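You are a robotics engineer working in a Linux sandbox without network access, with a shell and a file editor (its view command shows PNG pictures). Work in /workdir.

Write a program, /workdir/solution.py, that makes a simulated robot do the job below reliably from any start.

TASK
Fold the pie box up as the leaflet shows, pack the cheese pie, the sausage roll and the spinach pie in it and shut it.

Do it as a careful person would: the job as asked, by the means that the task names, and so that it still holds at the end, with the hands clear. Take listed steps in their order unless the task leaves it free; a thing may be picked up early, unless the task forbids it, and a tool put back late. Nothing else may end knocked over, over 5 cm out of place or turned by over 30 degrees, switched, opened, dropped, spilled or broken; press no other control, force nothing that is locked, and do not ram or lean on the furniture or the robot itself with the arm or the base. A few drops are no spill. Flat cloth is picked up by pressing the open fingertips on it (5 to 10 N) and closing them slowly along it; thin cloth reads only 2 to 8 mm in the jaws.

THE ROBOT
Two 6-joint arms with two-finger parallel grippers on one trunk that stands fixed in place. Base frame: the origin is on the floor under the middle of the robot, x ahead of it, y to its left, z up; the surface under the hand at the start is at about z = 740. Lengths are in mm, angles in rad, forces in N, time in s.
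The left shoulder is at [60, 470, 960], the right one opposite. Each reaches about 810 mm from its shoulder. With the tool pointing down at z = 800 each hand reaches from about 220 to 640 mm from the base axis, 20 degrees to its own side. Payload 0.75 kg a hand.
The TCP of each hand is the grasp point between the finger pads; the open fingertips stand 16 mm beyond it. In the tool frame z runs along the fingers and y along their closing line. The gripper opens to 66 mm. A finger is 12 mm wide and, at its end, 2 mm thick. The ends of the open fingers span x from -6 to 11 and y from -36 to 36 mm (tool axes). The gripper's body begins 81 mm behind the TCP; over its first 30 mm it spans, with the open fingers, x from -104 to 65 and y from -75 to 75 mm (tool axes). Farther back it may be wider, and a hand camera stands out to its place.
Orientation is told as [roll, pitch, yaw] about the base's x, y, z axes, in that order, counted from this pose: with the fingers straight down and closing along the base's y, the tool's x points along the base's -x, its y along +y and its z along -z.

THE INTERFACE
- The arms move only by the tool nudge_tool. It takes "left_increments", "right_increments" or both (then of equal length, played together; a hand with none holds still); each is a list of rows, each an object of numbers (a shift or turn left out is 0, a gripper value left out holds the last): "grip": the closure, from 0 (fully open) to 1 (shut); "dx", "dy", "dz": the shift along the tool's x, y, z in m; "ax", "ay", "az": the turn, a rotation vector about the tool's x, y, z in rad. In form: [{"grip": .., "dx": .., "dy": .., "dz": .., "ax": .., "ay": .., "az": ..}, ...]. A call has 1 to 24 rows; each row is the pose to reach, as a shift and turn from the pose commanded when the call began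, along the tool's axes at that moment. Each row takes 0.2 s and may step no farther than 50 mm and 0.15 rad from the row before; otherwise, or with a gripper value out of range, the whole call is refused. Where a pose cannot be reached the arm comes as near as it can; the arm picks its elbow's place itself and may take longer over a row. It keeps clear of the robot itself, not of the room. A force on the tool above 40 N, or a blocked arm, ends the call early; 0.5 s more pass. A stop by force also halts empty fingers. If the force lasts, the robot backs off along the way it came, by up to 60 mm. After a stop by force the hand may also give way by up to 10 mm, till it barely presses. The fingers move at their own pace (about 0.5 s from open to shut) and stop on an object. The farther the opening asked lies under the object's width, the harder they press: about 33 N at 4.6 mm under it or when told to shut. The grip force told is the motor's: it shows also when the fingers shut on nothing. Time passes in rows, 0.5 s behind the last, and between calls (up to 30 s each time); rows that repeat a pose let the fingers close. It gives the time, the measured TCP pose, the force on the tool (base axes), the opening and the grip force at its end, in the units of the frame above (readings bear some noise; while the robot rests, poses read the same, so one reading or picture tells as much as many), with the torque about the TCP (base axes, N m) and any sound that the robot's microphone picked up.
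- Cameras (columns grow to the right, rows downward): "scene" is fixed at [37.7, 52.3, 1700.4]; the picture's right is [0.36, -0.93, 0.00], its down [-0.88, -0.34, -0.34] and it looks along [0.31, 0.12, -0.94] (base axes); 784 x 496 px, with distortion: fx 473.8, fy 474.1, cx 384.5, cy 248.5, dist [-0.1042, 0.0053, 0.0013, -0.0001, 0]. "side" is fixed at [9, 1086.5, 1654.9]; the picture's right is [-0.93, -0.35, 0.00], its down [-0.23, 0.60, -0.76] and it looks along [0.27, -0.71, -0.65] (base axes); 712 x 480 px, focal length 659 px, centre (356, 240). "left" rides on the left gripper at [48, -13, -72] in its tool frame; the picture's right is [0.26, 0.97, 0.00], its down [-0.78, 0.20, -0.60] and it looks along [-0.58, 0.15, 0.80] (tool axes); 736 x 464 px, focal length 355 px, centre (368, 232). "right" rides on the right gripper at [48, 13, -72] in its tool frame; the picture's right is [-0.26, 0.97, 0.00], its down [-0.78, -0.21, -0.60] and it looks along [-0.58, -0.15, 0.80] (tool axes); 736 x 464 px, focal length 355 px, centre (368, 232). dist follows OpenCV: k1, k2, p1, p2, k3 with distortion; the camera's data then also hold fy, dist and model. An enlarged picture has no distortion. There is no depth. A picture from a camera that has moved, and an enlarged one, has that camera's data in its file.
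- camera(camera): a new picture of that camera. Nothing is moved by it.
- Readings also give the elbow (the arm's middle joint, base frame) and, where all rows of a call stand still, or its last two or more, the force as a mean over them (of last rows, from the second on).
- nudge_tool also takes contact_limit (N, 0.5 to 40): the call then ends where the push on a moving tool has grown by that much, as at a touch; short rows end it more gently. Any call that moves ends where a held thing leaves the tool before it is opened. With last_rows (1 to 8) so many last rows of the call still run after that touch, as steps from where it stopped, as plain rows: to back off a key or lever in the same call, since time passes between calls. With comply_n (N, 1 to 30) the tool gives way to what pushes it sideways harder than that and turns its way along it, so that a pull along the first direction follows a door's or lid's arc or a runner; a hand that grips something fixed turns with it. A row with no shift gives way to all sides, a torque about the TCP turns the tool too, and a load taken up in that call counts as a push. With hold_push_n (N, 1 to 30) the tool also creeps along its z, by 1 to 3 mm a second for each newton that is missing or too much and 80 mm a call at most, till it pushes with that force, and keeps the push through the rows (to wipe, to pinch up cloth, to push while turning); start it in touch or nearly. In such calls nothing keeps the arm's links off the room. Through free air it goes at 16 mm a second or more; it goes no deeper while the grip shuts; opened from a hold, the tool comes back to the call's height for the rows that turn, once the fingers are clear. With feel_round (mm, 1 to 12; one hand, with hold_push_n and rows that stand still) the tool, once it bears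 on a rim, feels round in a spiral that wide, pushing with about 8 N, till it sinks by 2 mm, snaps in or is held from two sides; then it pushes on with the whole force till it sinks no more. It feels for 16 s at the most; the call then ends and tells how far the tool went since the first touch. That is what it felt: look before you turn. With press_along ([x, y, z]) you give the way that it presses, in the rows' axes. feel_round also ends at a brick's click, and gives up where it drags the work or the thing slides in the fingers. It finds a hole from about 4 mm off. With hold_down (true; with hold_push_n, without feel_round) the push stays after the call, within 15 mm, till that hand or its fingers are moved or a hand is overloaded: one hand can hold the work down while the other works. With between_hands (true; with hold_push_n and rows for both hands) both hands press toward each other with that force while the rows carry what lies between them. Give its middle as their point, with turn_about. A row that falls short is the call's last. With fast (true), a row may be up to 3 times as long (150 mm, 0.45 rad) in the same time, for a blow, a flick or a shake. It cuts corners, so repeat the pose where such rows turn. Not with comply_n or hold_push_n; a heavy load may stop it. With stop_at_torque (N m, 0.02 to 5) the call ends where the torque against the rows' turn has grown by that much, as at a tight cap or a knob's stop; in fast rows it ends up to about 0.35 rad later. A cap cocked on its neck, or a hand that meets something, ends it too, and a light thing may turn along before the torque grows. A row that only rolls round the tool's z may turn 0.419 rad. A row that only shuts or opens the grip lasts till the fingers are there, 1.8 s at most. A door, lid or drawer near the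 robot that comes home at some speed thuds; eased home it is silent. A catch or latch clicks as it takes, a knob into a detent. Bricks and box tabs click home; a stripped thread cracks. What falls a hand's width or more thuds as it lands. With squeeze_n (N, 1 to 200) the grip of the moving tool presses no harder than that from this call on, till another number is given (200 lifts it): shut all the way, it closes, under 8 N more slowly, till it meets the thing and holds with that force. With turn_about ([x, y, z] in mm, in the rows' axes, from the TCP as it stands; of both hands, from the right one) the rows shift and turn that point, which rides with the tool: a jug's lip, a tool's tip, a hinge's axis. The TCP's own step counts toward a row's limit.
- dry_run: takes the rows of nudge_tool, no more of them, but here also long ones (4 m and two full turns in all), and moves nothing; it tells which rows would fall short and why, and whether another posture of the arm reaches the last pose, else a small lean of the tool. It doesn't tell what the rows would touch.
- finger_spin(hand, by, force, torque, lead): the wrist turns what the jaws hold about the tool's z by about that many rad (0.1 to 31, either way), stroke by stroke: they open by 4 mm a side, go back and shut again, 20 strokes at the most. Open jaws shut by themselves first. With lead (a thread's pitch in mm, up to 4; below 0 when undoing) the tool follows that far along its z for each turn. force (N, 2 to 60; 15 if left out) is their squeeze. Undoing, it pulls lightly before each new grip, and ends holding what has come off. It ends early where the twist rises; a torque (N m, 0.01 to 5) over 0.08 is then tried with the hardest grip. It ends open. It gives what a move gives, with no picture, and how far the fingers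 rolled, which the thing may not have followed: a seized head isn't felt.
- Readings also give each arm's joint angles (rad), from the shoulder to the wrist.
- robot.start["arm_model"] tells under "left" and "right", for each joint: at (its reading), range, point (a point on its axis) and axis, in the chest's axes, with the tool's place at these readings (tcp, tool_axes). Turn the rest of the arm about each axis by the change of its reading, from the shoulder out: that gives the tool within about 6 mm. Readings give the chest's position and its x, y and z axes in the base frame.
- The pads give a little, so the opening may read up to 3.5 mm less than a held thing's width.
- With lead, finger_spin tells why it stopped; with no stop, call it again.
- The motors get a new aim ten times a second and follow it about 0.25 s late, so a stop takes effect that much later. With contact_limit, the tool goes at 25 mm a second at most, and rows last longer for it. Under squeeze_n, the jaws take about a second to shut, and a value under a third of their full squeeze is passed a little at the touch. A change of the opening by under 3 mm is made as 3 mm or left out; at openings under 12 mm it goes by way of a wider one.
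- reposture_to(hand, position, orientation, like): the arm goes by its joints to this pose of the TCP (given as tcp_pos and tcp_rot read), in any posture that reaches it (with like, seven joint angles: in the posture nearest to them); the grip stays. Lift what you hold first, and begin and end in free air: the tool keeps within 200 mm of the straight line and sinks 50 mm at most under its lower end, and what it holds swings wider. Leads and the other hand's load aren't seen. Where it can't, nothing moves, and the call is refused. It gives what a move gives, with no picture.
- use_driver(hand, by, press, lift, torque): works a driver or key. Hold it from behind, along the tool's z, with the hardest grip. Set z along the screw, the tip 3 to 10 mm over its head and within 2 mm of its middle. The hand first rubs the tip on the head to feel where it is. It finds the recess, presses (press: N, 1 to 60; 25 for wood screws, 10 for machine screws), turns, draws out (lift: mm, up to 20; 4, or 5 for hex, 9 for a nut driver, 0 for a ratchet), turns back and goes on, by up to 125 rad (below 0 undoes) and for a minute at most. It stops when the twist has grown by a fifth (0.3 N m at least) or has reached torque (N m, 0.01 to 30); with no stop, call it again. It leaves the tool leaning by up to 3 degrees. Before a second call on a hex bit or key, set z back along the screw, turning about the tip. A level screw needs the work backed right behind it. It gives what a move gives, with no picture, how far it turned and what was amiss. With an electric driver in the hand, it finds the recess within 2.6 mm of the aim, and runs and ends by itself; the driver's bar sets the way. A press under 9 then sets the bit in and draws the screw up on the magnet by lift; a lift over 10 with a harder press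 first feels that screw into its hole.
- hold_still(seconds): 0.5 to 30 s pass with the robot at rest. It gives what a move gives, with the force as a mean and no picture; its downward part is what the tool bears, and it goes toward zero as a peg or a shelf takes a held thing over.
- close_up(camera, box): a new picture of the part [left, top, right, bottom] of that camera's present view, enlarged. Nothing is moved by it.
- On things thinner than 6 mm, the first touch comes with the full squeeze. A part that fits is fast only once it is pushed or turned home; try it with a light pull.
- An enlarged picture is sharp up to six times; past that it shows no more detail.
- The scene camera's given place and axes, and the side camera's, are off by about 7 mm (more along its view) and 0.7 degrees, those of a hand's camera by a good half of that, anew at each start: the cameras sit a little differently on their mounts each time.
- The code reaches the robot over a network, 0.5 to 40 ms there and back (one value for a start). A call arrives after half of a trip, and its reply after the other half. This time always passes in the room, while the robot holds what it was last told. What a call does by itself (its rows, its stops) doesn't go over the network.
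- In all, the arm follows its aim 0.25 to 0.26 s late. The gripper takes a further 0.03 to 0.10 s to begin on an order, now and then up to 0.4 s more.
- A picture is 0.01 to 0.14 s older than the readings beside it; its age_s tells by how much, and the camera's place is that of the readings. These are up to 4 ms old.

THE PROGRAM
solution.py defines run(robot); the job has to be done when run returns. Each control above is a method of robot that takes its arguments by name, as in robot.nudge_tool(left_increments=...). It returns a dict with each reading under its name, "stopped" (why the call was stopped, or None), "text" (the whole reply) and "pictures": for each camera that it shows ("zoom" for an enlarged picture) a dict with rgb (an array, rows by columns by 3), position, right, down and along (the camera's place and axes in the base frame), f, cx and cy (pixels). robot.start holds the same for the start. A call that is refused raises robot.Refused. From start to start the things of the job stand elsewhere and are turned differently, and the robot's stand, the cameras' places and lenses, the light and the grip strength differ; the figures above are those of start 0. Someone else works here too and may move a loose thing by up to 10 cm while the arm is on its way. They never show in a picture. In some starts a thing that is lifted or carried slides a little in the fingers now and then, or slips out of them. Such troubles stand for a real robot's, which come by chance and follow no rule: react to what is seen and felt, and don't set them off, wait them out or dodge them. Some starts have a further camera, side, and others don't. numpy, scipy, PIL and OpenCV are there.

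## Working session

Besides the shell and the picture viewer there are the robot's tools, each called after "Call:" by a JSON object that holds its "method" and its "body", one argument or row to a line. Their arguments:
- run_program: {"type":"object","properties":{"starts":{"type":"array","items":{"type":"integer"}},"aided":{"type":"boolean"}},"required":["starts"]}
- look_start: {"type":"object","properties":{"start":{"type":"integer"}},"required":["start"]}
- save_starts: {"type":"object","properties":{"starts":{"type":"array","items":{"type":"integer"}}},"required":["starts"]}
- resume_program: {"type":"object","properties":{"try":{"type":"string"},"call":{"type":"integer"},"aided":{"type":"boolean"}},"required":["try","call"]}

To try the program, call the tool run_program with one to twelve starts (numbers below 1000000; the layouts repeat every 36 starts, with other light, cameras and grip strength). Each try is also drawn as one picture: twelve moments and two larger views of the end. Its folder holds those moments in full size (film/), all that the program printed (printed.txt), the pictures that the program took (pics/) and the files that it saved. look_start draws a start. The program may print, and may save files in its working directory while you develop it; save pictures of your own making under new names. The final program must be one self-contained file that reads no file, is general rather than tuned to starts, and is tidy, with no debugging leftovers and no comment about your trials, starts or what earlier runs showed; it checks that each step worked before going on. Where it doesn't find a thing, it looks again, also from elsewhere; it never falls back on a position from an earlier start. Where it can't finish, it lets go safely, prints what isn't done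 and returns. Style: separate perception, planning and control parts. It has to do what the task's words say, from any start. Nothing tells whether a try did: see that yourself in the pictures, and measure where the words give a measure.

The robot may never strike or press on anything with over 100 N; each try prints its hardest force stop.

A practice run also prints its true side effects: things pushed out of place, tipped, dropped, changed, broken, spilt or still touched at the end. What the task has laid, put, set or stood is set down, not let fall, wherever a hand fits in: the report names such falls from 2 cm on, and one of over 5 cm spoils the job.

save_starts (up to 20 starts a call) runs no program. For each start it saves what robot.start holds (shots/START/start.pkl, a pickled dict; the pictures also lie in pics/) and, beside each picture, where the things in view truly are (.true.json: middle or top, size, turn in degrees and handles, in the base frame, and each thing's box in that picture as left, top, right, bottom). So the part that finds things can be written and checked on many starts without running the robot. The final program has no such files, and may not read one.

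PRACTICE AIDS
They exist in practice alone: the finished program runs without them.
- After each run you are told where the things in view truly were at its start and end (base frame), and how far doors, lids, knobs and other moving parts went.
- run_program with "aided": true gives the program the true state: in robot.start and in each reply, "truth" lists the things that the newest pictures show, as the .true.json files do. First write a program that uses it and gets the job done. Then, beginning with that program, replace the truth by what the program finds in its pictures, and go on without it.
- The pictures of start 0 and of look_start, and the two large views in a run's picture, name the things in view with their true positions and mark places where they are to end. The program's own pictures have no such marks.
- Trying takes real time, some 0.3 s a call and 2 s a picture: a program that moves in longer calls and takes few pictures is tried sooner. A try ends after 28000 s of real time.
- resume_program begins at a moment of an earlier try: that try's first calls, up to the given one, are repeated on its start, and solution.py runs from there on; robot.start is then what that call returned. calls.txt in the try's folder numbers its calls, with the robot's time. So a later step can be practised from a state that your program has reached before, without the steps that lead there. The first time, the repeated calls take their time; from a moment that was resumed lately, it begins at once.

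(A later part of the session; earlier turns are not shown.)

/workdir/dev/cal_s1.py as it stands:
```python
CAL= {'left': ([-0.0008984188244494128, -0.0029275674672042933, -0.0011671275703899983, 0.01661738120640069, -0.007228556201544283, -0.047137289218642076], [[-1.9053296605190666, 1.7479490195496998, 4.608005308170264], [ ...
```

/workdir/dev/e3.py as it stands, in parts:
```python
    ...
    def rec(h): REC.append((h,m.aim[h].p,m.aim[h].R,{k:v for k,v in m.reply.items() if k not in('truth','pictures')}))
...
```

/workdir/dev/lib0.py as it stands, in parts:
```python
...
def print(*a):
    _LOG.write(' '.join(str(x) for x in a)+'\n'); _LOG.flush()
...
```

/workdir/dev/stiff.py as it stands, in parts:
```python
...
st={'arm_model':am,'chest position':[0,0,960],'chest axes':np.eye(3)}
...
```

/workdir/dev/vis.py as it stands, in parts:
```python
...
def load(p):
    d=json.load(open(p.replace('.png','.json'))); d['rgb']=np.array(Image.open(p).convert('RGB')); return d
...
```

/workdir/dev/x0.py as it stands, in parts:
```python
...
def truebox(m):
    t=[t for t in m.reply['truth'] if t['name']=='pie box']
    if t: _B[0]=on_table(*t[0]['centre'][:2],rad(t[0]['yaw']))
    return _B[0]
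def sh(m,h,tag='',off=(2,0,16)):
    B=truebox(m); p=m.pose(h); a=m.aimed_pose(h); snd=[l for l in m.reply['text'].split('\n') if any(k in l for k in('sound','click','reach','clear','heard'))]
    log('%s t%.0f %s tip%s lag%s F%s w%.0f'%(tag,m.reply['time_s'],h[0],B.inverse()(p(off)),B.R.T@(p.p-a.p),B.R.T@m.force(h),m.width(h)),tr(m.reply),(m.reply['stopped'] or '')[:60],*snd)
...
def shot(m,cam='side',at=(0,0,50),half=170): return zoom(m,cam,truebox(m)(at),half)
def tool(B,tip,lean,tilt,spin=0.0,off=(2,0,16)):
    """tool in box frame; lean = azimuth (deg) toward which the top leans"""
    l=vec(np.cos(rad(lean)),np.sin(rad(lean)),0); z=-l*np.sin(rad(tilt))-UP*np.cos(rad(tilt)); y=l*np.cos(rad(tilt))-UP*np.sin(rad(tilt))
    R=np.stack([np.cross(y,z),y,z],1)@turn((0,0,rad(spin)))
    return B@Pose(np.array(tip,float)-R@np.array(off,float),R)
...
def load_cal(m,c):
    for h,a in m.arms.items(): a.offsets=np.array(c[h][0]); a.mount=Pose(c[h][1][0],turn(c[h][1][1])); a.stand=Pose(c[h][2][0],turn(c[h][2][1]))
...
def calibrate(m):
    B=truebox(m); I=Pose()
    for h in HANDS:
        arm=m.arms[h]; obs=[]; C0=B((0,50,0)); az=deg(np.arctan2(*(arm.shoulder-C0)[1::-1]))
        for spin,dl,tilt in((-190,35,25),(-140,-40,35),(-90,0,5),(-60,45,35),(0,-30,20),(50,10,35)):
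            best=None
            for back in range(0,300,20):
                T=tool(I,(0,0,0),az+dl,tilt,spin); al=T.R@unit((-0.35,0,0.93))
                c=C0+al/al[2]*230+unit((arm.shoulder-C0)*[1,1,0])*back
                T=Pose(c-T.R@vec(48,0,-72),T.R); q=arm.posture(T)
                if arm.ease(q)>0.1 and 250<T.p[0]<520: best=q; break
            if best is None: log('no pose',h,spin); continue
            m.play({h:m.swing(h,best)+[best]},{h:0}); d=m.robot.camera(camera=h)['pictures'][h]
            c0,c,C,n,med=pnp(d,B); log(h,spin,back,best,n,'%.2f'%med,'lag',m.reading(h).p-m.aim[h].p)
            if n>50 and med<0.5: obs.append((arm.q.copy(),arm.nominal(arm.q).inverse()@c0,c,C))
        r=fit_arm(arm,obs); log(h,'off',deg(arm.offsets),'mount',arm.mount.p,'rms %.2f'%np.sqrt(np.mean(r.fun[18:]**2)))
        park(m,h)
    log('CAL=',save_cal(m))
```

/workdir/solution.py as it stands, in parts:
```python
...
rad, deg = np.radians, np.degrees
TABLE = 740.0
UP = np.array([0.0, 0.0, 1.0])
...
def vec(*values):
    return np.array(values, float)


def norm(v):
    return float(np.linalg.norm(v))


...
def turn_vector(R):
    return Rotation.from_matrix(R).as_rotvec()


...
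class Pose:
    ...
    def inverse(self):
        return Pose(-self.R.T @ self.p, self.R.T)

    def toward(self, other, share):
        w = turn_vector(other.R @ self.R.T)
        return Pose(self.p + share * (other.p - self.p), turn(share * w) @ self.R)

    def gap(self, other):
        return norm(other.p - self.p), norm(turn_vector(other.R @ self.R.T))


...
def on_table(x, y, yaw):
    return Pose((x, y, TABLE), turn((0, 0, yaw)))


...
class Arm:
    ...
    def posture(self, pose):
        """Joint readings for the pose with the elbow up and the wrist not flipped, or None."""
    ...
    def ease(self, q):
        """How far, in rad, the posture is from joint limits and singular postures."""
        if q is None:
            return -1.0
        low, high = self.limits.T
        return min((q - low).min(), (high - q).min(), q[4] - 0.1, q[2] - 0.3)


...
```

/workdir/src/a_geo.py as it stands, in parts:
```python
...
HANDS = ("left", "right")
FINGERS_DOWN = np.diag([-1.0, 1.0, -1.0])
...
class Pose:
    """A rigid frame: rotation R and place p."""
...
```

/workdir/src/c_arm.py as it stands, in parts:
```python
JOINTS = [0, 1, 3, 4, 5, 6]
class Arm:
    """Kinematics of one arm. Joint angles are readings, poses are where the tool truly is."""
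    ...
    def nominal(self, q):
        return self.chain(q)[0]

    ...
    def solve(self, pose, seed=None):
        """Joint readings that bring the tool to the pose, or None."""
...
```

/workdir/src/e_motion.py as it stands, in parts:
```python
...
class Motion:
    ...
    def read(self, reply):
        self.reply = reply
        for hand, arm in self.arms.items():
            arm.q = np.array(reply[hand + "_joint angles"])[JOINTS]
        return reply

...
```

View /workdir/pics/leaflet.png

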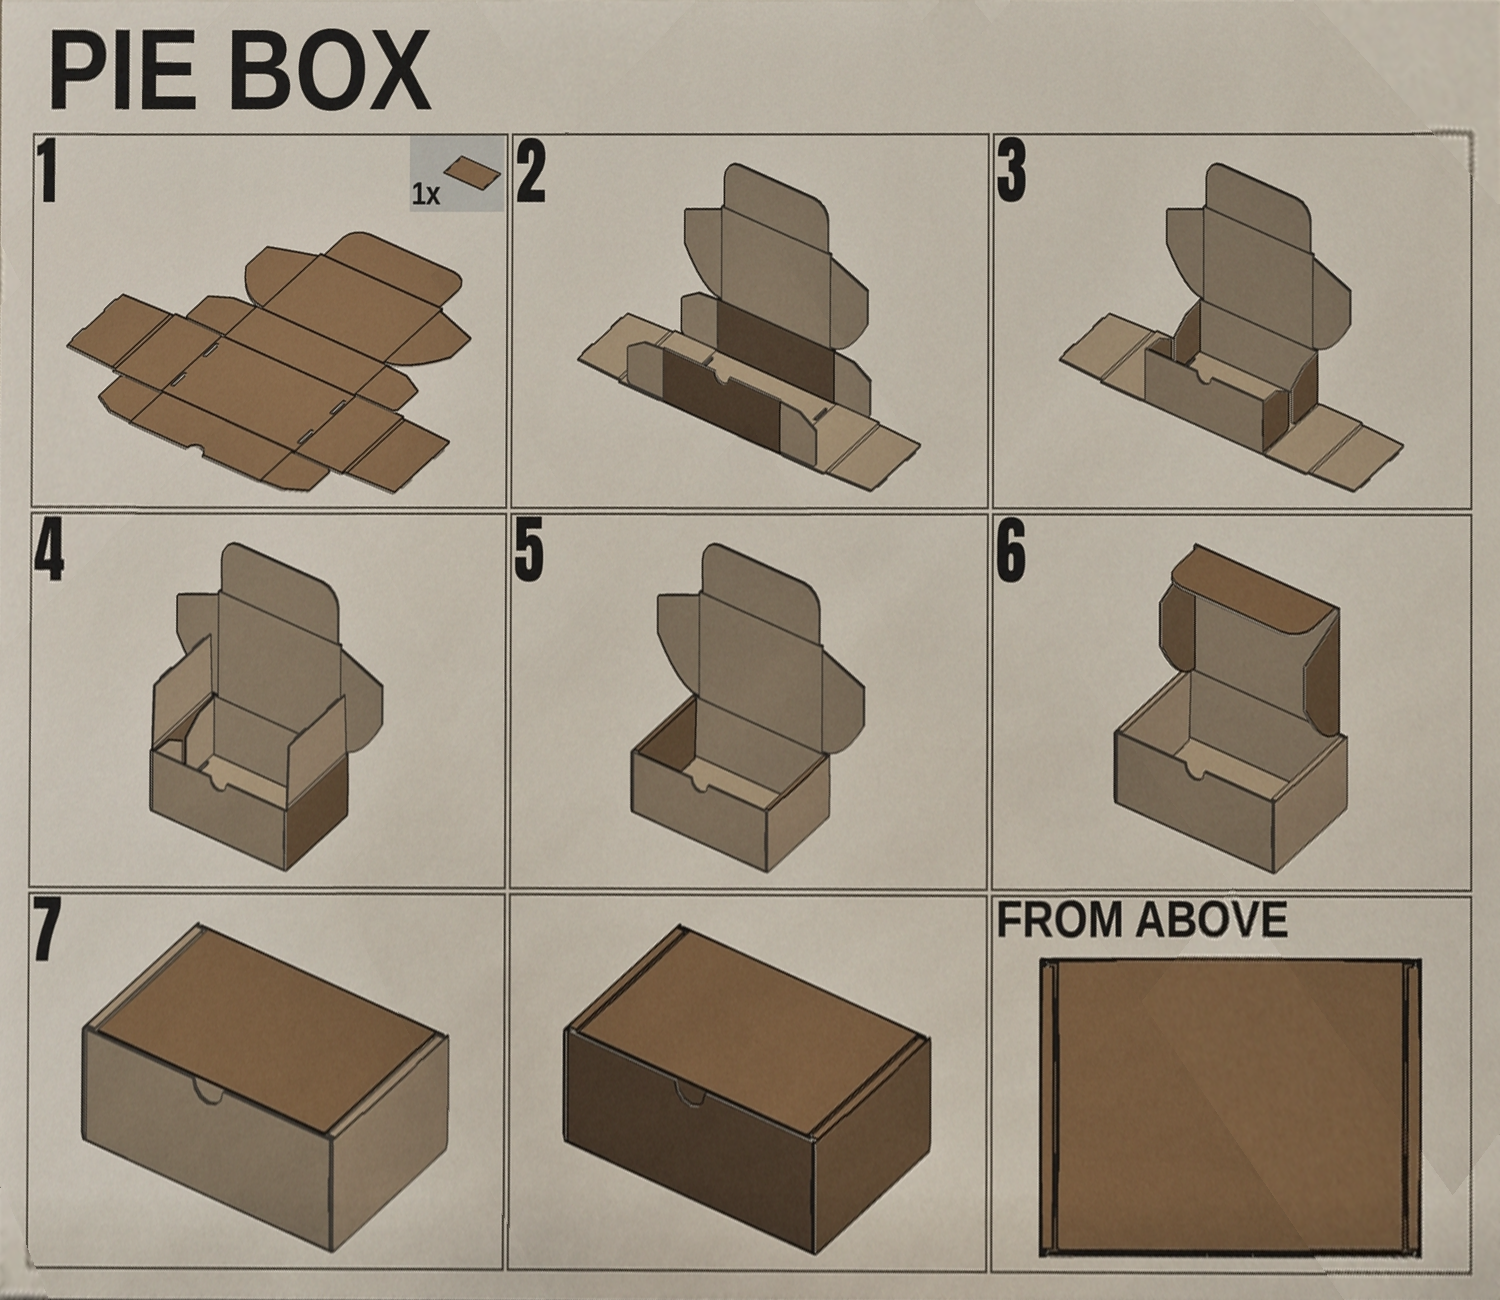

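View /workdir/pics/blank.png

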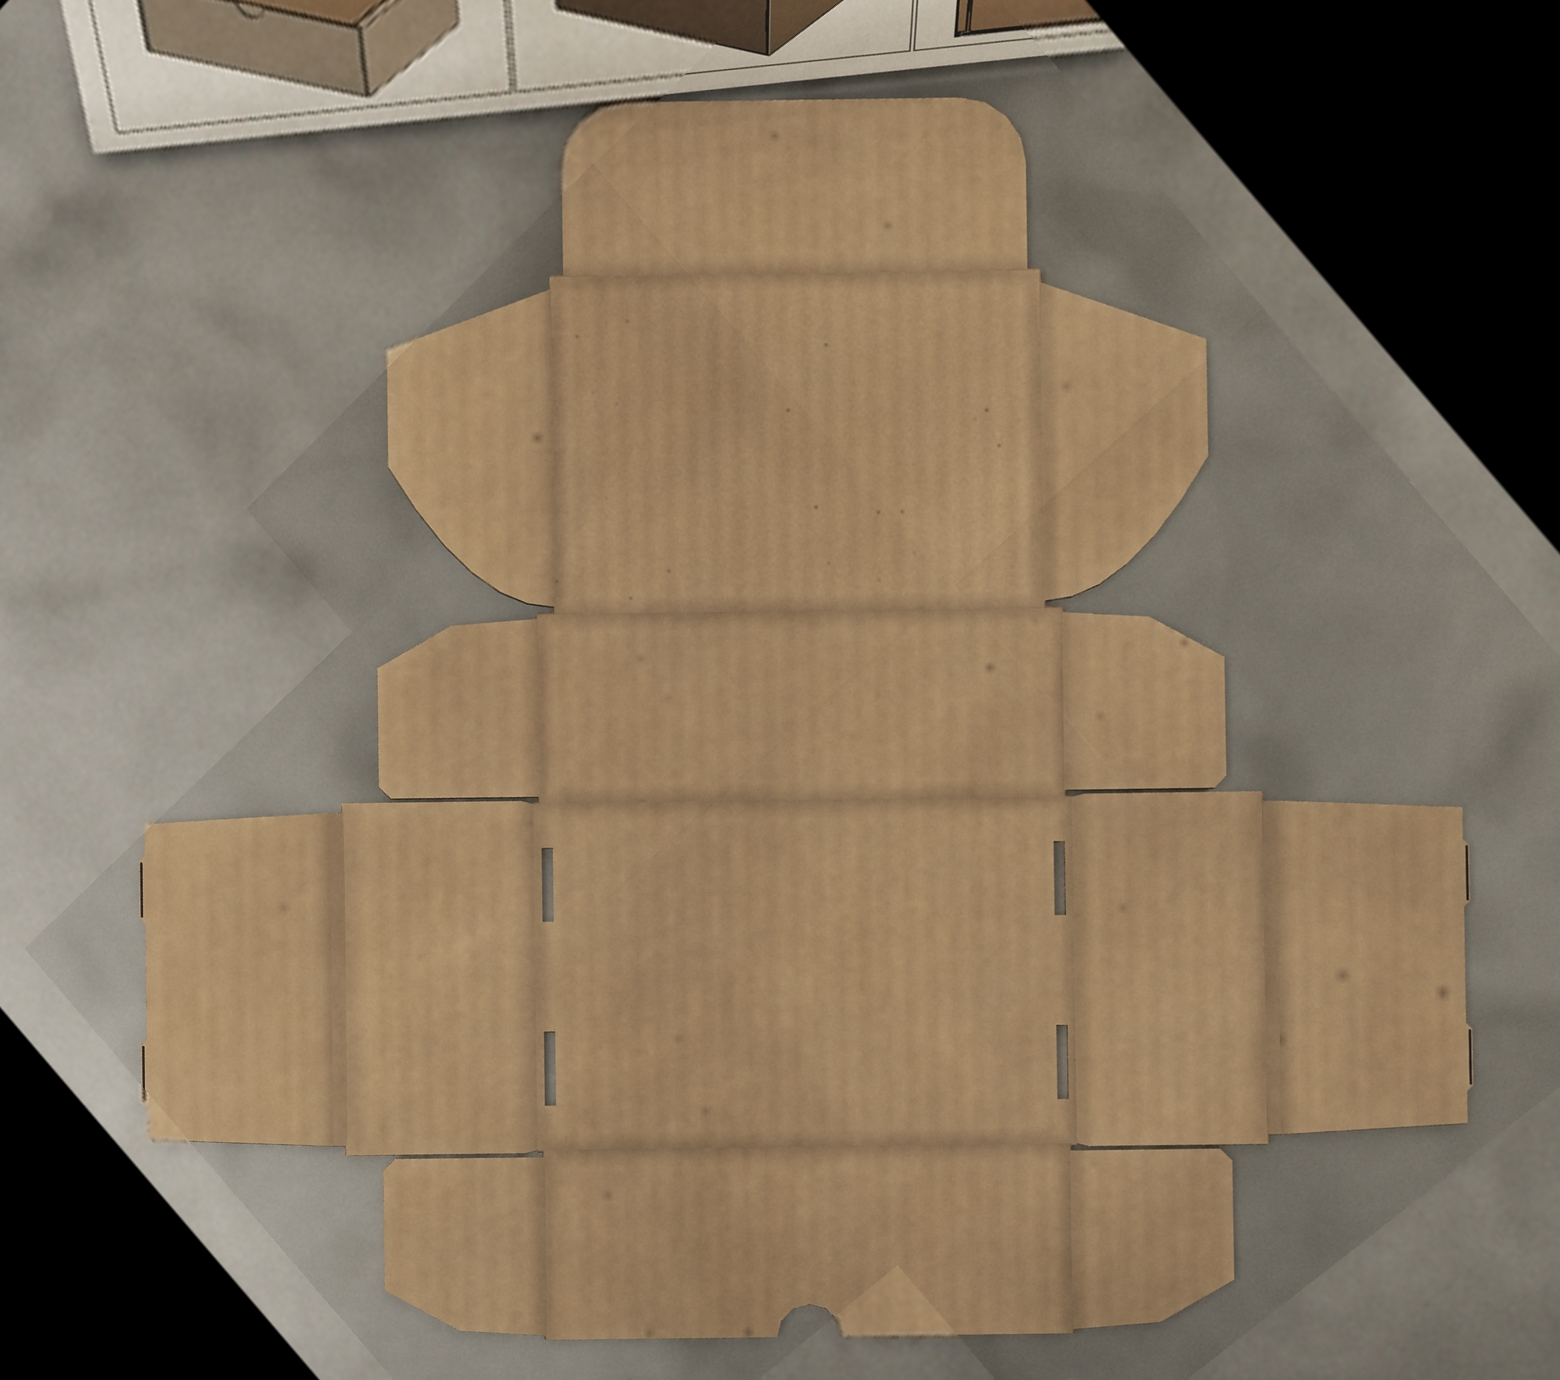

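View /workdir/start0/pics/000_side.png

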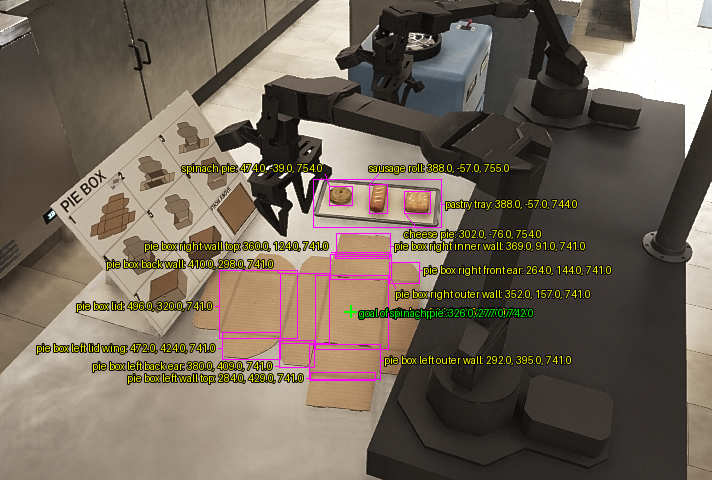

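View /workdir/start0/pics/000_scene.png

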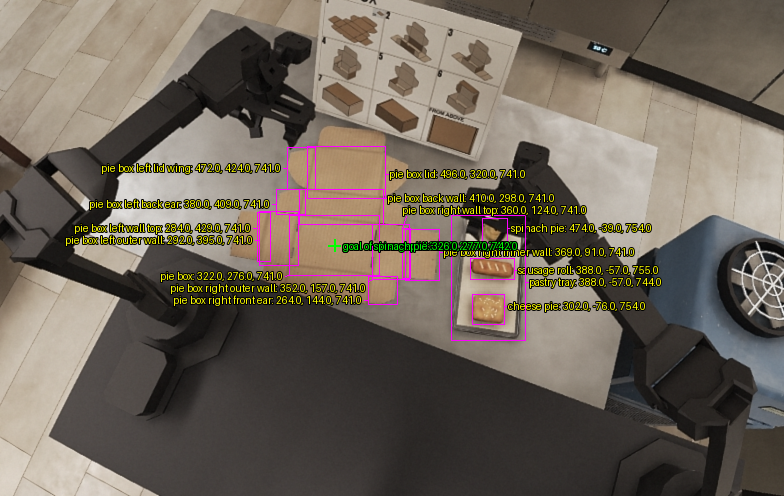

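```bash
cd /workdir; python3 - <<'E'
import json,glob
for s in range(20):
    T={}
    for f in glob.glob(f'shots/{s}/pics/*.true.json'):
        j=json.load(open(f)); j=j if isinstance(j,list) else j.get('things',j)
        for t in j: T[t['name']]=t
    if s==0:
        for k,t in T.items(): print(k,{a:b for a,b in t.items() if a not in('name','box')})
    def g(n):
        t=T.get(n); 
        return '%s(%d,%d,%d)'%(n[:5],*(t.get('centre') or t.get('top'))[:2],t.get('yaw',0)) if t else '-'
    print(s,[g(n) for n in T if not n.startswith('pie box ')], len(glob.glob(f'shots/{s}/pics/*side.png')))
E
```

```text
pie box {'centre': [322.0, 276.0, 741.0], 'size': [181.0, 117.0, 2.0], 'yaw': -76.0, 'tilt': 0, 'foot_top_z': [740.0, 742.0]}
cheese pie {'centre': [302.0, -76.0, 754.0], 'size': [64.0, 54.0, 21.0], 'yaw': -78.0, 'tilt': 0, 'foot_top_z': [744.0, 765.0]}
pie box inside {'top': [326.0, 277.0, 742.0], 'size': [142.0, 91.0], 'yaw': -76.0}
sausage roll {'centre': [388.0, -57.0, 755.0], 'size': [85.0, 33.0, 22.0], 'yaw': -78.0, 'tilt': 0, 'foot_top_z': [744.0, 766.0]}
spinach pie {'centre': [474.0, -39.0, 754.0], 'size': [54.0, 54.0, 20.0], 'yaw': -78.0, 'tilt': 0, 'foot_top_z': [744.0, 763.0]}
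pastry tray {'centre': [388.0, -57.0, 744.0], 'size': [140.0, 280.0, 8.0], 'yaw': -78.0, 'tilt': 0, 'foot_top_z': [740.0, 748.0]}
pie box right inner wall {'centre': [369.0, 91.0, 741.0], 'handles': [[374.0, 68.0, 741.0]], 'moves': 'turns', 'axis': [-0.97, -0.24, 0.0], 'pivot': [361.0, 121.0, 741.0], 'now': 0.0, 'shut_open': [90.0, 0.0]}
pie box left back ear {'centre': [380.0, 409.0, 741.0], 'handles': [[371.0, 428.0, 741.0]], 'moves': 'turns', 'axis': [0.97, 0.24, 0.0], 'pivot': [389.0, 384.0, 741.0], 'now': 0.0, 'shut_open': [90.0, 0.0]}
pie box right wall top {'centre': [360.0, 124.0, 741.0], 'moves': 'turns', 'axis': [-0.97, -0.24, 0.0], 'pivot': [360.0, 126.0, 741.0], 'now': 0.0, 'shut_open': [90.0, 0.0]}
pie box back wall {'centre': [410.0, 298.0, 741.0], 'moves': 'turns', 'axis': [0.24, -0.97, 0.0], 'pivot': [379.0, 290.0, 741.0], 'now': -0.0, 'shut_open': [90.0, 0.0]}
pie box left outer wall {'centre': [292.0, 395.0, 741.0], 'moves': 'turns', 'axis': [0.97, 0.24, 0.0], 'pivot': [300.0, 364.0, 741.0], 'now': -0.0, 'shut_open': [90.0, 0.0]}
pie box left lid wing {'centre': [472.0, 424.0, 741.0], 'handles': [[477.0, 450.0, 741.0]], 'moves': 'turns', 'axis': [0.97, 0.24, 0.0], 'pivot': [475.0, 400.0, 741.0], 'now': 0.0, 'shut_open': [90.0, 0.0]}
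pie box left wall top {'centre': [284.0, 429.0, 741.0], 'moves': 'turns', 'axis': [0.97, 0.24, 0.0], 'pivot': [284.0, 426.0, 741.0], 'now': 0.0, 'shut_open': [90.0, 0.0]}
pie box right outer wall {'centre': [352.0, 157.0, 741.0], 'moves': 'turns', 'axis': [-0.97, -0.24, 0.0], 'pivot': [344.0, 188.0, 741.0], 'now': -0.0, 'shut_open': [90.0, 0.0]}
pie box right front ear {'centre': [264.0, 144.0, 741.0], 'handles': [[272.0, 125.0, 741.0]], 'moves': 'turns', 'axis': [-0.97, -0.24, 0.0], 'pivot': [255.0, 168.0, 741.0], 'now': -0.0, 'shut_open': [90.0, 0.0]}
pie box lid {'centre': [496.0, 320.0, 741.0], 'moves': 'turns', 'axis': [0.24, -0.97, 0.0], 'pivot': [441.0, 306.0, 741.0], 'now': -0.0, 'shut_open': [90.0, 0.0]}
0 ['pie b(322,276,-76)', 'chees(302,-76,-78)', 'sausa(388,-57,-78)', 'spina(474,-39,-78)', 'pastr(388,-57,-78)'] 1
1 ['pie b(371,172,-96)', 'chees(526,-306,54)', 'sausa(455,-255,54)', 'spina(383,-203,54)', 'pastr(455,-255,54)'] 1
2 ['pie b(310,160,-111)', 'chees(374,-105,-175)', 'sausa(382,-193,-175)', 'spina(390,-280,-175)', 'pastr(382,-193,-175)'] 1
3 ['pie b(343,175,-70)', 'chees(356,-75,-163)', 'sausa(381,-159,-163)', 'spina(406,-243,-163)', 'pastr(381,-159,-163)'] 1
4 ['pie b(361,217,-76)', 'chees(321,-169,-85)', 'sausa(408,-161,-85)', 'spina(496,-154,-85)', 'pastr(408,-161,-85)'] 1
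5 ['pie b(319,163,-57)', 'chees(290,-148,-124)', 'sausa(363,-197,-124)', 'spina(436,-247,-124)', 'pastr(363,-197,-124)'] 1
6 ['pie b(361,111,-65)', 'chees(539,-210,106)', 'sausa(455,-234,106)', 'spina(370,-259,106)', 'pastr(455,-234,106)'] 1
7 ['pie b(301,275,-129)', 'chees(496,-110,88)', 'sausa(408,-107,88)', 'spina(320,-104,88)'] 1
8 ['pie b(362,20,-126)', 'chees(600,-329,78)', 'sausa(514,-311,78)', 'spina(428,-293,78)'] 1
9 ['pie b(384,315,-69)', 'chees(409,-136,-29)', 'sausa(452,-59,-29)', 'spina(495,18,-29)'] 1
10 ['pie b(351,91,-82)', 'chees(305,-238,-109)', 'sausa(388,-267,-109)', 'spina(471,-296,-109)', 'pastr(388,-267,-109)'] 1
11 ['pie b(345,310,-81)', 'chees(367,-141,-70)', 'sausa(450,-110,-70)', 'spina(533,-79,-70)', 'pastr(450,-110,-70)'] 1
12 ['pie b(372,92,-66)', 'chees(406,-177,-169)', 'sausa(422,-263,-169)', 'spina(439,-349,-169)', 'pastr(422,-263,-169)', 'dehum(530,-690,0)'] 1
13 ['pie b(361,277,-72)', 'chees(384,-72,161)', 'sausa(354,-155,161)', 'spina(325,-238,161)', 'pastr(354,-155,161)'] 1
14 ['pie b(307,180,-98)', 'chees(378,-101,-114)', 'sausa(459,-136,-114)', 'spina(540,-172,-114)', 'pastr(459,-136,-114)'] 1
15 ['pie b(361,146,-85)', 'chees(493,-272,73)', 'sausa(409,-246,73)', 'spina(324,-221,73)', 'pastr(409,-246,73)'] 1
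16 ['pie b(308,130,-88)', 'chees(277,-251,-101)', 'sausa(363,-268,-101)', 'spina(449,-284,-101)', 'pastr(363,-268,-101)'] 1
17 ['pie b(318,54,-116)', 'chees(270,-235,-105)', 'sausa(355,-258,-105)', 'spina(440,-280,-105)', 'pastr(355,-257,-105)'] 1
18 ['pie b(402,286,-104)', 'chees(364,-95,-70)', 'sausa(447,-64,-70)', 'spina(529,-34,-70)'] 1
19 ['pie b(295,202,-95)', 'chees(359,-95,-75)', 'sausa(443,-72,-75)', 'spina(528,-49,-75)', 'pastr(443,-72,-75)'] 1
```

```bash
cd /workdir; cat dev/stiff.py; ls runs/019_start1; python3 - <<'E'
exec(open('src/a_geo.py').read()); exec(open('src/c_arm.py').read())
import pickle
np.set_printoptions(precision=1, suppress=True, linewidth=200)
am,REC=pickle.load(open('runs/019_start1/rec.pkl','rb'))
for h in HANDS:
    R=[r for r in REC if r[0]==h]; st=dict(R[0][3]); st['arm_model']=am; a=Arm(h,st); prev=None
    for _,p,Rm,rep in R[:16]:
        q=np.array(rep[h+'_joint angles'])[JOINTS]
        now=Pose(rep[h+'_tcp_pos'],Rotation.from_euler('xyz',rep[h+'_tcp_rot']).as_matrix()@FINGERS_DOWN)
        qc=a.solve(Pose(p,Rm),q); qr=a.solve(now,q)
        if prev is not None: print(h[0],np.round(q,2).tolist(),'move',np.round(qc-prev,2).tolist(),'dq',1000*(qc-qr),'read-fk',now.p-a.nominal(q).p)
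        prev=qc
E
```

```text
import pickle,sys,glob
exec(open('src/a_geo.py').read()); exec(open('src/c_arm.py').read())
np.set_printoptions(precision=3,suppress=True,linewidth=170)
am,REC=pickle.load(open(sorted(glob.glob('runs/*/rec.pkl'))[-1],'rb'))
st={'arm_model':am,'chest position':[0,0,960],'chest axes':np.eye(3)}
for h in HANDS:
    a=Arm(h,st); X=[];Y=[]
    for hh,p,R,r in REC:
        if hh!=h: continue
        a.q=np.array(r[h+'_joint angles'])[JOINTS]; t,ax,pt=a.chain(a.q)
        Rr=Rotation.from_euler('xyz',r[h+'_tcp_rot']).as_matrix()@FINGERS_DOWN
        J=np.vstack([np.cross(ax,t.p-pt).T/1000,ax.T]); dq=np.linalg.solve(J,np.r_[(p-r[h+'_tcp_pos'])/1000,turn_vector(R@Rr.T)])
        tau=-J.T@np.r_[r.get(h+'_mean force',r[h+'_contact_force']),r[h+'_wrist_torque']]; X.append(dq);Y.append(tau)
    X=np.array(X);Y=np.array(Y)
    for j in range(6):
        k,b=np.polyfit(X[:,j],Y[:,j],1); print(h,j,'k %.1f b %.2f res %.2f Nm  free|dq| %.4f |tau| %.2f'%(k,b,np.std(Y[:,j]-k*X[:,j]-b),np.median(np.abs(X[:15,j])),np.median(np.abs(Y[:15,j]))))
np.set_printoptions(precision=1)
for h in HANDS:
  a=Arm(h,st)
  for hh,p,R,r in REC:
    if hh!=h: continue
    a.q=np.array(r[h+'_joint angles'])[JOINTS]; t,ax,pt=a.chain(a.q)
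    Rr=Rotation.from_euler('xyz',r[h+'_tcp_rot']).as_matrix()@FINGERS_DOWN
    J=np.vstack([np.cross(ax,t.p-pt).T/1000,ax.T]); dq=np.linalg.solve(J,np.r_[(p-r[h+'_tcp_pos'])/1000,turn_vector(R@Rr.T)])
    tau=-J.T@np.r_[r.get(h+'_mean force',r[h+'_contact_force']),r[h+'_wrist_torque']]
    print(h[0],'cmd-read',p-r[h+'_tcp_pos'],'dq',(dq*1000).round().astype(int),'tau',tau, 'fk',t.p-r[h+'_tcp_pos'])
calls.txt
film
film.png
log.txt
pics
printed.txt
rec.pkl
sil160_0.pkl
sil160_1.pkl
sil70_0.pkl
solution.py
l [0.5, 0.01, 2.04, 0.35, 1.0, 0.39] move [0.35, 0.27, 0.06, 0.37, -0.44, 0.2] dq [  3.1 -12.    7.2   4.8  -4.8  -0.2] read-fk [ 0.5  0.6 -0.7]
l [0.21, 0.44, 1.53, 0.44, 1.36, 0.15] move [-0.29, 0.44, -0.54, 0.09, 0.37, -0.25] dq [ -0.1  -0.8 -20.1   5.3   4.6  -8.6] read-fk [0.2 0.1 0.4]
l [0.04, 0.15, 1.91, 0.4, 0.89, 1.03] move [-0.17, -0.32, 0.4, -0.05, -0.48, 0.9] dq [ -3.8 -28.9  -1.5  -2.    1.3   9.2] read-fk [-0.1  0.4 -0.3]
l [0.57, -0.04, 2.29, 0.07, 0.66, 1.51] move [0.53, -0.18, 0.38, -0.32, -0.23, 0.46] dq [ -8.2 -25.8   3.6   6.5   0.7 -14.8] read-fk [-0.1  0.2 -0.3]
l [0.46, -0.04, 2.29, 0.69, 0.77, 2.58] move [-0.11, 0.0, -0.02, 0.61, 0.11, 1.09] dq [ -8.  -20.7 -14.7   1.    5.1   9.8] read-fk [ 0.2  0.1 -0.3]
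l [-0.13, -0.35, 2.5, 0.4, 0.86, 2.79] move [-0.6, -0.29, 0.22, -0.29, 0.09, 0.19] dq [-18.6  -2.3  -4.    0.5   2.3 -11.3] read-fk [ 0.3  0.  -0.1]
l [0.26, 0.39, 1.5, 0.26, 1.35, 2.57] move [0.41, 0.73, -1.02, -0.15, 0.5, -0.21] dq [  6.   -8.2 -22.1  -2.6   6.5   0.4] read-fk [-0.1 -0.3  0.3]
l [0.46, -0.1, 2.28, 0.21, 0.79, 2.87] move [0.21, -0.5, 0.8, -0.05, -0.57, 0.32] dq [ 13.1 -19.4  -3.8  -4.9  -3.2  17.9] read-fk [ 0.1  0.1 -0.1]
l [0.71, 0.0, 2.21, 0.18, 0.76, 1.69] move [0.25, 0.12, -0.09, -0.03, -0.03, -1.2] dq [  6.9  -0.5 -21.    0.3  -1.5  -8.3] read-fk [-0.1  0.1 -0.2]
l [0.1, -0.12, 2.11, 0.0, 1.18, 2.26] move [-0.62, -0.14, -0.09, -0.18, 0.41, 0.58] dq [ -0.8 -18.3 -14.2  -2.2  -2.9   9.2] read-fk [ 0.   0.2 -0.3]
l [0.75, 0.26, 1.9, 0.05, 0.99, 1.4] move [0.66, 0.4, -0.21, 0.06, -0.18, -0.87] dq [  7.5  -6.3 -17.8   3.7   0.5  -3.9] read-fk [ 0.   0.3 -0.1]
l [-0.04, 0.01, 2.16, 0.47, 0.63, 1.74] move [-0.8, -0.27, 0.28, 0.43, -0.37, 0.33] dq [ -8.3 -18.1   1.   10.7  -2.9  -8. ] read-fk [-0.   0.1 -0.4]
l [0.81, 0.14, 1.86, -0.05, 1.03, 0.83] move [0.85, 0.14, -0.32, -0.53, 0.41, -0.91] dq [  3.6  -6.4 -16.7  -0.9  -0.4 -11.2] read-fk [-0.4  0.1  0. ]
l [0.41, 0.37, 1.76, 0.48, 0.96, 1.12] move [-0.41, 0.24, -0.09, 0.54, -0.07, 0.3] dq [ -6.6  -5.6 -16.2   4.8  -0.7   0.2] read-fk [-0.   0.3 -0.2]
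l [-0.14, 0.4, 2.2, -0.01, 0.56, -0.1] move [-0.56, 0.04, 0.45, -0.5, -0.4, -1.23] dq [-8.9  6.  -2.8 -3.1 -8.7 -8.1] read-fk [ 0.7 -0.2  0.2]
r [0.72, 0.01, 2.17, 0.31, 0.46, -0.32] move [0.57, 0.25, 0.2, 0.32, -1.0, -0.44] dq [  0.7   1.3  -3.2  13.3  -8.5 -13.5] read-fk [-0.2  0.3 -0.1]
r [0.5, 0.46, 1.39, 0.27, 1.3, -1.01] move [-0.21, 0.44, -0.8, -0.06, 0.85, -0.68] dq [  4.4  -7.9 -21.6  -3.4   4.8   3. ] read-fk [-0.3  0.5  0.2]
r [0.35, 0.29, 1.88, 0.15, 0.96, -1.83] move [-0.16, -0.18, 0.51, -0.11, -0.36, -0.83] dq [ -1.7 -28.    7.4   2.   -9.3  -3.8] read-fk [-0.  -0.4 -0.5]
r [-0.23, -0.08, 2.19, 0.47, 1.21, -1.19] move [-0.59, -0.36, 0.31, 0.32, 0.26, 0.65] dq [ -6.7 -19.7   0.1   6.3   5.1   3.1] read-fk [-0.1  0.1 -0.3]
r [-0.04, 0.31, 1.77, 0.58, 1.25, -1.94] move [0.2, 0.4, -0.44, 0.11, 0.03, -0.76] dq [  8.4  -4.9 -18.4   5.4  -0.6  -4.3] read-fk [0.1 0.1 0.2]
r [0.74, 0.04, 2.01, 0.06, 1.05, -2.38] move [0.79, -0.28, 0.26, -0.53, -0.2, -0.43] dq [  6.7 -20.4   1.9   1.7  -6.7  -3.7] read-fk [ 0.3 -0.1 -0.1]
r [0.72, 0.29, 1.67, 0.05, 1.22, -2.42] move [-0.03, 0.26, -0.35, -0.01, 0.18, -0.05] dq [ -4.5  -8.1 -15.7   1.1   1.8  -3.8] read-fk [-0.3 -0.5 -0.8]
r [0.59, 0.07, 2.02, 0.08, 1.06, -2.69] move [-0.13, -0.24, 0.37, 0.02, -0.17, -0.27] dq [ -4.5 -21.7   0.5  -1.1  -4.1  -5.9] read-fk [ 0.3 -0.1 -0.3]
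r [0.05, -0.01, 2.3, 0.68, 0.78, -2.35] move [-0.53, -0.08, 0.28, 0.61, -0.27, 0.34] dq [ -3.4 -19.3   5.6   7.   -4.2  -2. ] read-fk [0.2 0.6 0.5]
r [0.1, -0.12, 2.35, 0.28, 0.85, -1.44] move [0.05, -0.11, 0.04, -0.4, 0.08, 0.92] dq [ -2.2 -17.9   2.    3.1   4.    2.3] read-fk [-0.   0.7  0.3]
r [0.56, 0.19, 1.91, 0.3, 0.85, -1.16] move [0.46, 0.32, -0.46, 0.01, 0.0, 0.27] dq [ -4.7  -6.9 -19.2  -0.1   3.   -1. ] read-fk [-0.4  0.1 -0.1]
r [0.37, 0.3, 1.6, 0.34, 1.17, -1.7] move [-0.19, 0.12, -0.32, 0.05, 0.32, -0.54] dq [ -4.8   0.3 -27.4   4.2   9.1  -9. ] read-fk [-0.4  0.3  0.3]
r [-0.06, 0.14, 1.85, 0.37, 1.12, -2.74] move [-0.43, -0.17, 0.26, 0.03, -0.05, -1.05] dq [-10.4 -22.3 -10.3   7.3   6.6 -14.6] read-fk [ 0.2  0.6 -0.2]
r [0.04, 0.16, 1.77, 0.18, 1.25, -2.45] move [0.1, 0.03, -0.09, -0.19, 0.14, 0.31] dq [ -1.4  -2.8 -23.4   2.4  12.4  -0.7] read-fk [0.  0.2 0.3]
```

```bash
cd /workdir; cat > src/e_motion.py <<'E'


class Trouble(Exception):
    """A step that did not go as planned."""


SAG = vec(0, -0.0125, -0.009, 0.002, 0, -0.002)
FRICTION = vec(0.0045, 0.007, 0.0085, 0.002, 0.004, 0.005)
STIFFNESS = 2.0


class Motion:
    """Moves the arms along paths of true tool poses, making up for the joints' sag and friction."""

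    def __init__(self, robot):
        self.robot = robot
        self.arms = {h: Arm(h, robot.start) for h in HANDS}
        self.read(robot.start)
        self.aim, self.goal, self.way, self.sure = {}, {}, {}, {}
        for hand in HANDS:
            self.forget(hand)
            self.sure[hand] = False

    def read(self, reply):
        self.reply = reply
        for hand, arm in self.arms.items():
            arm.q = np.array(reply[hand + "_joint angles"])[JOINTS]
        return reply

    def forget(self, hand):
        """Takes the arm's command to be where the arm is."""
        arm = self.arms[hand]
        self.aim[hand], self.goal[hand], self.way[hand] = arm.nominal(arm.q), arm.q.copy(), np.zeros(6)
        self.sure[hand] = False

    def pose(self, hand):
        return self.arms[hand].pose()

    def meant(self, hand):
        """The pose that the hand was last sent to."""
        return self.arms[hand].pose(self.goal[hand])

    def force(self, hand):
        return np.array(self.reply[hand + "_contact_force"], float)

    def width(self, hand):
        return self.reply[hand + "_width"]

    def postures(self, hand, poses):
        arm, result = self.arms[hand], [self.goal[hand]]
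        for pose in poses:
            q = arm.solve(pose, result[-1])
            if q is None:
                raise Trouble("the %s hand cannot reach %s" % (hand, np.round(pose.p)))
            result.append(q)
        return result[1:]

    def command(self, hand, q):
        """The pose to command so that the arm goes on to the posture."""
        arm = self.arms[hand]
        self.way[hand] = np.clip(self.way[hand] + (q - self.goal[hand]) / 0.004, -1, 1)
        self.goal[hand] = q
        low, high = arm.limits.T
        return arm.nominal(np.clip(q + SAG + FRICTION * self.way[hand], low + 0.005, high - 0.005))

    def play(self, rows, grip=None, press=None, **options):
        """Plays rows of joint postures, {hand: [q]}; tells why the call was stopped, if it was."""
        count = max(len(r) for r in rows.values())
        for first in range(0, count, 24):
            request, played = {}, {}
            for hand, postures in rows.items():
                played[hand] = [(self.goal[hand], self.aim[hand])]
                for i in range(first, min(first + 24, count)):
                    q = postures[min(i, len(postures) - 1)]
                    played[hand].append((q, self.within_step(played[hand][-1][1], self.command(hand, q))))
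                closure = (grip or {}).get(hand)
                request[hand + "_increments"] = [self.row(hand, pose, closure) for _, pose in played[hand][1:]]
                if press is not None:
                    options["press_along"] = (self.aim[hand].R.T @ press).tolist()
            reply = self.read(self.robot.nudge_tool(**request, **options))
            self.follow(played, press, options.get("hold_push_n", 0))
            if reply["stopped"]:
                return reply["stopped"]
        return None

    def follow(self, played, press, push):
        """Works out where the last call has left the commands."""
        stop = self.reply["stopped"] or ""
        on_line = "lies on the row's line" in stop
        for hand, arm in self.arms.items():
            if "force" in stop and not on_line or hand + " hand out of reach" in self.reply["text"]:
                self.forget(hand)
            elif hand in played:
                now = arm.nominal(arm.q)
                self.aim[hand] = played[hand][-1][1]
                if stop:
                    marks = [pose for _, pose in played[hand]]
                    between = [a.toward(b, s) for a, b in zip(marks, marks[1:]) for s in np.linspace(0, 1, 9)]
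                    self.aim[hand] = min(between, key=lambda pose: norm(pose.p - now.p))
                    self.goal[hand], self.sure[hand] = arm.q.copy(), False
                if press is not None:
                    crept = press * ((now.p - arm.nominal(self.goal[hand]).p) @ press)
                    self.aim[hand] += crept + press * push / STIFFNESS
                    q = arm.solve(self.meant(hand) + crept, self.goal[hand])
                    self.goal[hand], self.sure[hand] = arm.q.copy() if q is None else q, False

    @staticmethod
    def within_step(start, pose):
        shift, angle = start.gap(pose)
        return start.toward(pose, min(1.0, 49 / max(shift, 1e-9), 0.147 / max(angle, 1e-9)))

    def row(self, hand, pose, grip):
        step = self.aim[hand].inverse() @ pose
        values = np.r_[step.p / 1000, turn_vector(step.R)]
        row = {key: float(v) for key, v in zip(("dx", "dy", "dz", "ax", "ay", "az"), values)}
        if grip is not None:
            row["grip"] = float(grip)
        return row

    def regain(self, hand):
        """In free air: sets the command anew in absolute terms, once it is no longer known exactly."""
        if not self.sure[hand]:
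            pose = self.command(hand, self.goal[hand])
            angles = Rotation.from_matrix(pose.R @ FINGERS_DOWN).as_euler("xyz")
            self.read(self.robot.reposture_to(hand=hand, position=pose.p.tolist(), orientation=angles.tolist(),
                                              like=self.reply[hand + "_joint angles"]))
            self.aim[hand], self.sure[hand] = pose, True

    def line(self, hand, *poses, step=30.0, rest=0):
        """Postures along straight lines from the present goal through the poses."""
        path, start = [], self.meant(hand)
        for pose in poses:
            shift, angle = start.gap(pose)
            count = max(1, int(np.ceil(max(shift / step, angle / 0.12))))
            path += [start.toward(pose, (i + 1) / count) for i in range(count)]
            start = pose
        return self.postures(hand, path + [start] * rest)

    def swing(self, hand, *goals):
        """Postures along straight lines in joint space."""
        arm, path = self.arms[hand], []
        start = self.goal[hand]
        for goal in goals:
            marks = [arm.nominal(start + (goal - start) * s) for s in np.linspace(0, 1, 13)]
            gaps = np.array([a.gap(b) for a, b in zip(marks, marks[1:])])
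            effort = np.r_[0, np.cumsum(np.maximum(gaps[:, 0] / 38, gaps[:, 1] / 0.125) + 1e-6)]
            count = int(np.ceil(effort[-1]))
            shares = np.interp(np.linspace(0, effort[-1], count + 1)[1:], effort, np.linspace(0, 1, 13))
            path += [start + (goal - start) * s for s in shares]
            start = goal
        return path

    def move(self, hand, *poses, step=30.0, rest=0, grip=None, **options):
        return self.play({hand: self.line(hand, *poses, step=step, rest=rest)}, {hand: grip}, **options)

    def wait(self, seconds):
        self.read(self.robot.hold_still(seconds=seconds))
E
sed -i 's/m.aimed_pose(h)/m.meant(h)/g; s/m.reading(h).p-m.aim\[h\].p/m.pose(h).p-m.meant(h).p/' dev/x0.py
cat > dev/x1.py <<'E'
I0=on_table(0,0,0)
def pick_spin(m,h,f,spins):
    a=m.arms[h]
    def sc(s):
        q=a.posture(f(s)); return -9 if q is None else min(0.5,a.ease(q))-0.02*abs(q[5]-a.q[5])
    return max(spins,key=sc)
def goto(m,h,T,via=(),grip=None):
    a=m.arms[h]; qs=[a.posture(P) for P in list(via)+[T]]
    if any(q is None for q in qs): raise Trouble('unreachable %s'%T.p)
    m.regain(h)
    return m.play({h:m.swing(h,*qs)},{h:grip})
def press(m,h,F=10,rows=6,**k): return m.move(h,m.meant(h),rest=rows,hold_push_n=F,press=-UP,**k)
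def lift(m,h,d,**k): return m.move(h,m.meant(h)+np.array(d,float),**k)
def hold_at(m,h,at,lean,tilt,spins=(90,-90),F=10,high=120,grip=1):
    B=truebox(m); f=lambda s,w=12: tool(B,(*at,w),lean,tilt,s); s=pick_spin(m,h,f,spins)
    goto(m,h,f(s,30),[f(s,high)] if high else [],grip); m.move(h,f(s)); sh(m,h,'h-above'); press(m,h,F,hold_down=True); sh(m,h,'hold')
def turn2(m,at,vias,F=6,tilt=30):
    B=truebox(m)
    def T(h,V,w): return tool(I0,V((*at[h],w))-vec(0,0,TABLE),m.arms[h].side*110,tilt,0)
    for h in HANDS: goto(m,h,T(h,B,30),[T(h,B,100)],1); m.move(h,T(h,B,12)); sh(m,h,'above')
    m.play({h:[m.goal[h]]*7 for h in HANDS},hold_push_n=F,press=-UP)
    for h in HANDS: sh(m,h,'down')
    for V in vias:
        n=int(max(B.gap(V)[0],B.gap(V)[1]*200)/12)+1; w={h:m.meant(h)((2,0,16))[2]-TABLE for h in HANDS}
        m.play({h:m.postures(h,[T(h,B.toward(V,(i+1)/n),w[h]) for i in range(n)]) for h in HANDS},hold_push_n=F,press=-UP); B=V
        for h in HANDS: sh(m,h,'drag')
    m.play({h:m.line(h,m.meant(h)+vec(0,0,50)) for h in HANDS})
    for h in HANDS: sh(m,h,'off')
def flap(m,h,hinge,lean,tilt,s,of):
    """pose of a finger tip given in polar terms about a hinge"""
    B=truebox(m); o=vec(np.cos(rad(lean)),np.sin(rad(lean)),0); H=vec(*hinge,1)
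    return lambda r,a,t=tilt,dz=0,az=lean: tool(B,H+o*r*np.cos(rad(a))+UP*(r*np.sin(rad(a))+dz),az,t,s,of)
def scoop(m,h,hinge,lean,tilt,L,s,over=12,gap=12,high=110):
    of=(2,34 if s==0 else -34,16); f=flap(m,h,hinge,lean,tilt,s,of)
    goto(m,h,f(L+gap,0,dz=30),[f(L+gap,0,dz=high)],0); m.move(h,f(L+gap,0,dz=9)); sh(m,h,'s-above',of); press(m,h,2); sh(m,h,'s-down',of)
    w0=m.meant(h)(of)[2]-TABLE-1
    m.move(h,f(L-over,0,dz=w0),step=2.5,rest=1,hold_push_n=2,press=-UP); sh(m,h,'slid',of)
    return f,of
def path(m,h,f,pts,of=(2,0,16),n=6,**k):
    for a,b in zip(pts,pts[1:]):
        m.move(h,*[f(*(np.array(a)+(np.array(b)-np.array(a))*(i+1)/n)) for i in range(n)],**k); sh(m,h,'at%s'%list(b),of)
E
cat > dev/e4.py <<'E'
def run(robot):
    m=Motion(robot); load_cal(m,CAL); robot.camera(camera='scene'); m.wait(0.5)
    turn2(m,{'left':(-115,90),'right':(60,-95)},[on_table(335,190,rad(-80)),on_table(350,200,rad(-40)),on_table(365,190,rad(0))])
    hold_at(m,'left',(60,42),90,20,spins=(0,),high=0)
    f,of=scoop(m,'right',(-50,-58.5),-90,30,64,180)
    path(m,'right',f,[(52,0,30),(55,15,30),(55,30,30),(46,60,35),(44,100,45),(44,135,50),(44,155,50)],of); shot(m); shot(m,'scene')
    press(m,'right',5); sh(m,'right','pressed',of); m.wait(8)
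    path(m,'right',f,[(44,160,50),(48,120,50),(55,70,45),(90,50,45)],of); shot(m)
E
./mk dev/cal_s1.py dev/x1.py dev/e4.py; python3 - <<'E'
import os; os.chdir('/tmp'); exec(open('/workdir/solution.py').read())
B=on_table(365,190,0)
for s in (0,180): print(s,'D405 dir',-tool(B,(0,0,0),-90,30,s).R[:,0],-tool(B,(0,0,0),90,30,s).R[:,0])
E
```

```text
0 D405 dir [-1. -0. -0.] [ 1. -0. -0.]
180 D405 dir [1. 0. 0.] [-1. -0.  0.]
```

```bash
cd /workdir; sed -i "s/-90,30,64,180)/-90,30,64,0)/" dev/e4.py; ./mk dev/cal_s1.py dev/x1.py dev/e4.py
```

```text
(no output)
```

Call:
{"method": "resume_program", "body": {
  "try": "runs/016_start1",
  "call": 31,
  "aided": true
}}

```text
start 1: the program ran to its end; ended at 126 s after 43 calls; force stops 0; side effects: none; picture: runs/020_start1/film.png
truly, at the start (base frame, mm): pie box middle [371.0, 172.0, 741.0], turned -96.0 degrees; cheese pie middle [526.0, -306.0, 754.0], turned 54.0 degrees; pie box inside top [375.0, 171.0, 742.0], turned -96.0 degrees; sausage roll middle [455.0, -255.0, 755.0], turned 54.0 degrees; spinach pie middle [383.0, -203.0, 754.0], turned 54.0 degrees; pastry tray middle [455.0, -255.0, 744.0], turned 54.0 degrees; pie box front wall middle [281.0, 181.0, 741.0], turned to 0.0 degrees (shut 90.0, open 0.0); pie box right front ear middle [271.0, 67.0, 741.0], turned to -0.0 degrees (shut 90.0, open 0.0); pie box right outer wall middle [359.0, 49.0, 741.0], turned to -0.0 degrees (shut 90.0, open 0.0); pie box right wall top middle [356.0, 15.0, 741.0], turned to 0.0 degrees (shut 90.0, open 0.0); pie box back wall middle [461.0, 163.0, 741.0], turned to -0.0 degrees (shut 90.0, open 0.0); pie box right back ear middle [448.0, 49.0, 741.0], turned to 0.0 degrees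 (shut 90.0, open 0.0); pie box right inner wall middle [352.0, -18.0, 741.0], turned to 0.0 degrees (shut 90.0, open 0.0); pie box left front ear middle [294.0, 294.0, 741.0], turned to -0.0 degrees (shut 90.0, open 0.0); pie box left outer wall middle [383.0, 294.0, 741.0], turned to -0.0 degrees (shut 90.0, open 0.0); pie box left back ear middle [471.0, 277.0, 741.0], turned to 0.0 degrees (shut 90.0, open 0.0)
truly, at the end (base frame, mm): pie box middle [277.0, 144.0, 741.0], turned -52.0 degrees; cheese pie middle [526.0, -306.0, 754.0], turned 54.0 degrees; pie box inside top [280.0, 146.0, 742.0], turned -52.0 degrees; sausage roll middle [455.0, -255.0, 755.0], turned 54.0 degrees; spinach pie middle [383.0, -203.0, 754.0], turned 54.0 degrees; pie box right back ear middle [418.0, 110.0, 741.0], turned to -0.0 degrees (shut 90.0, open 0.0); pie box back wall middle [348.0, 200.0, 741.0], turned to 0.0 degrees (shut 90.0, open 0.0); pie box right inner wall middle [396.0, -6.0, 741.0], turned to 0.1 degrees (shut 90.0, open 0.0); pie box right wall top middle [375.0, 21.0, 741.0], turned to 0.3 degrees (shut 90.0, open 0.0); pie box right outer wall middle [353.0, 48.0, 741.0], turned to 0.0 degrees (shut 90.0, open 0.0); pie box right lid wing middle [485.0, 173.0, 741.0], turned to 0.1 degrees (shut 90.0, open 0.0); pie box lid middle [418.0, 256.0, 741.0], turned to -0.0 degrees (shut 90.0, open 0.0); pie box right front ear middle [278.0, -1.0, 741.0], turned to 0.0 degrees (shut 90.0, open 0.0); pie box left back ear middle [275.0, 289.0, 741.0], turned to 0.0 degrees (shut 90.0, open 0.0); pie box front wall middle [206.0, 88.0, 741.0], turned to -0.0 degrees (shut 90.0, open 0.0); pie box tuck flap middle [485.0, 309.0, 741.0], turned to 0.0 degrees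 (shut 90.0, open 0.0)
truly, parts that move: pie box front wall turns from 90 (shut) to 0 (open) degrees: 0 at the start, 0 to 0 on the way, -0 at the end; pie box right front ear turns from 90 (shut) to 0 (open) degrees: -0 at the start, -0 to -0 on the way, 0 at the end; pie box right outer wall turns from 90 (shut) to 0 (open) degrees: -0 at the start, -0 to -0 on the way, 0 at the end; pie box right wall top turns from 90 (shut) to 0 (open) degrees: 0 at the start, 0 to 0.3 on the way, 0.3 at the end; pie box back wall turns from 90 (shut) to 0 (open) degrees: -0 at the start, -0 to -0 on the way, 0 at the end; pie box right back ear turns from 90 (shut) to 0 (open) degrees: 0 at the start, 0 to 0 on the way, -0 at the end; pie box right inner wall turns from 90 (shut) to 0 (open) degrees: 0 at the start, 0 to 0.1 on the way, 0.1 at the end; pie box left front ear turns from 90 (shut) to 0 (open) degrees: -0 at the start, -0 to -0 on the way, -0 at the end
```

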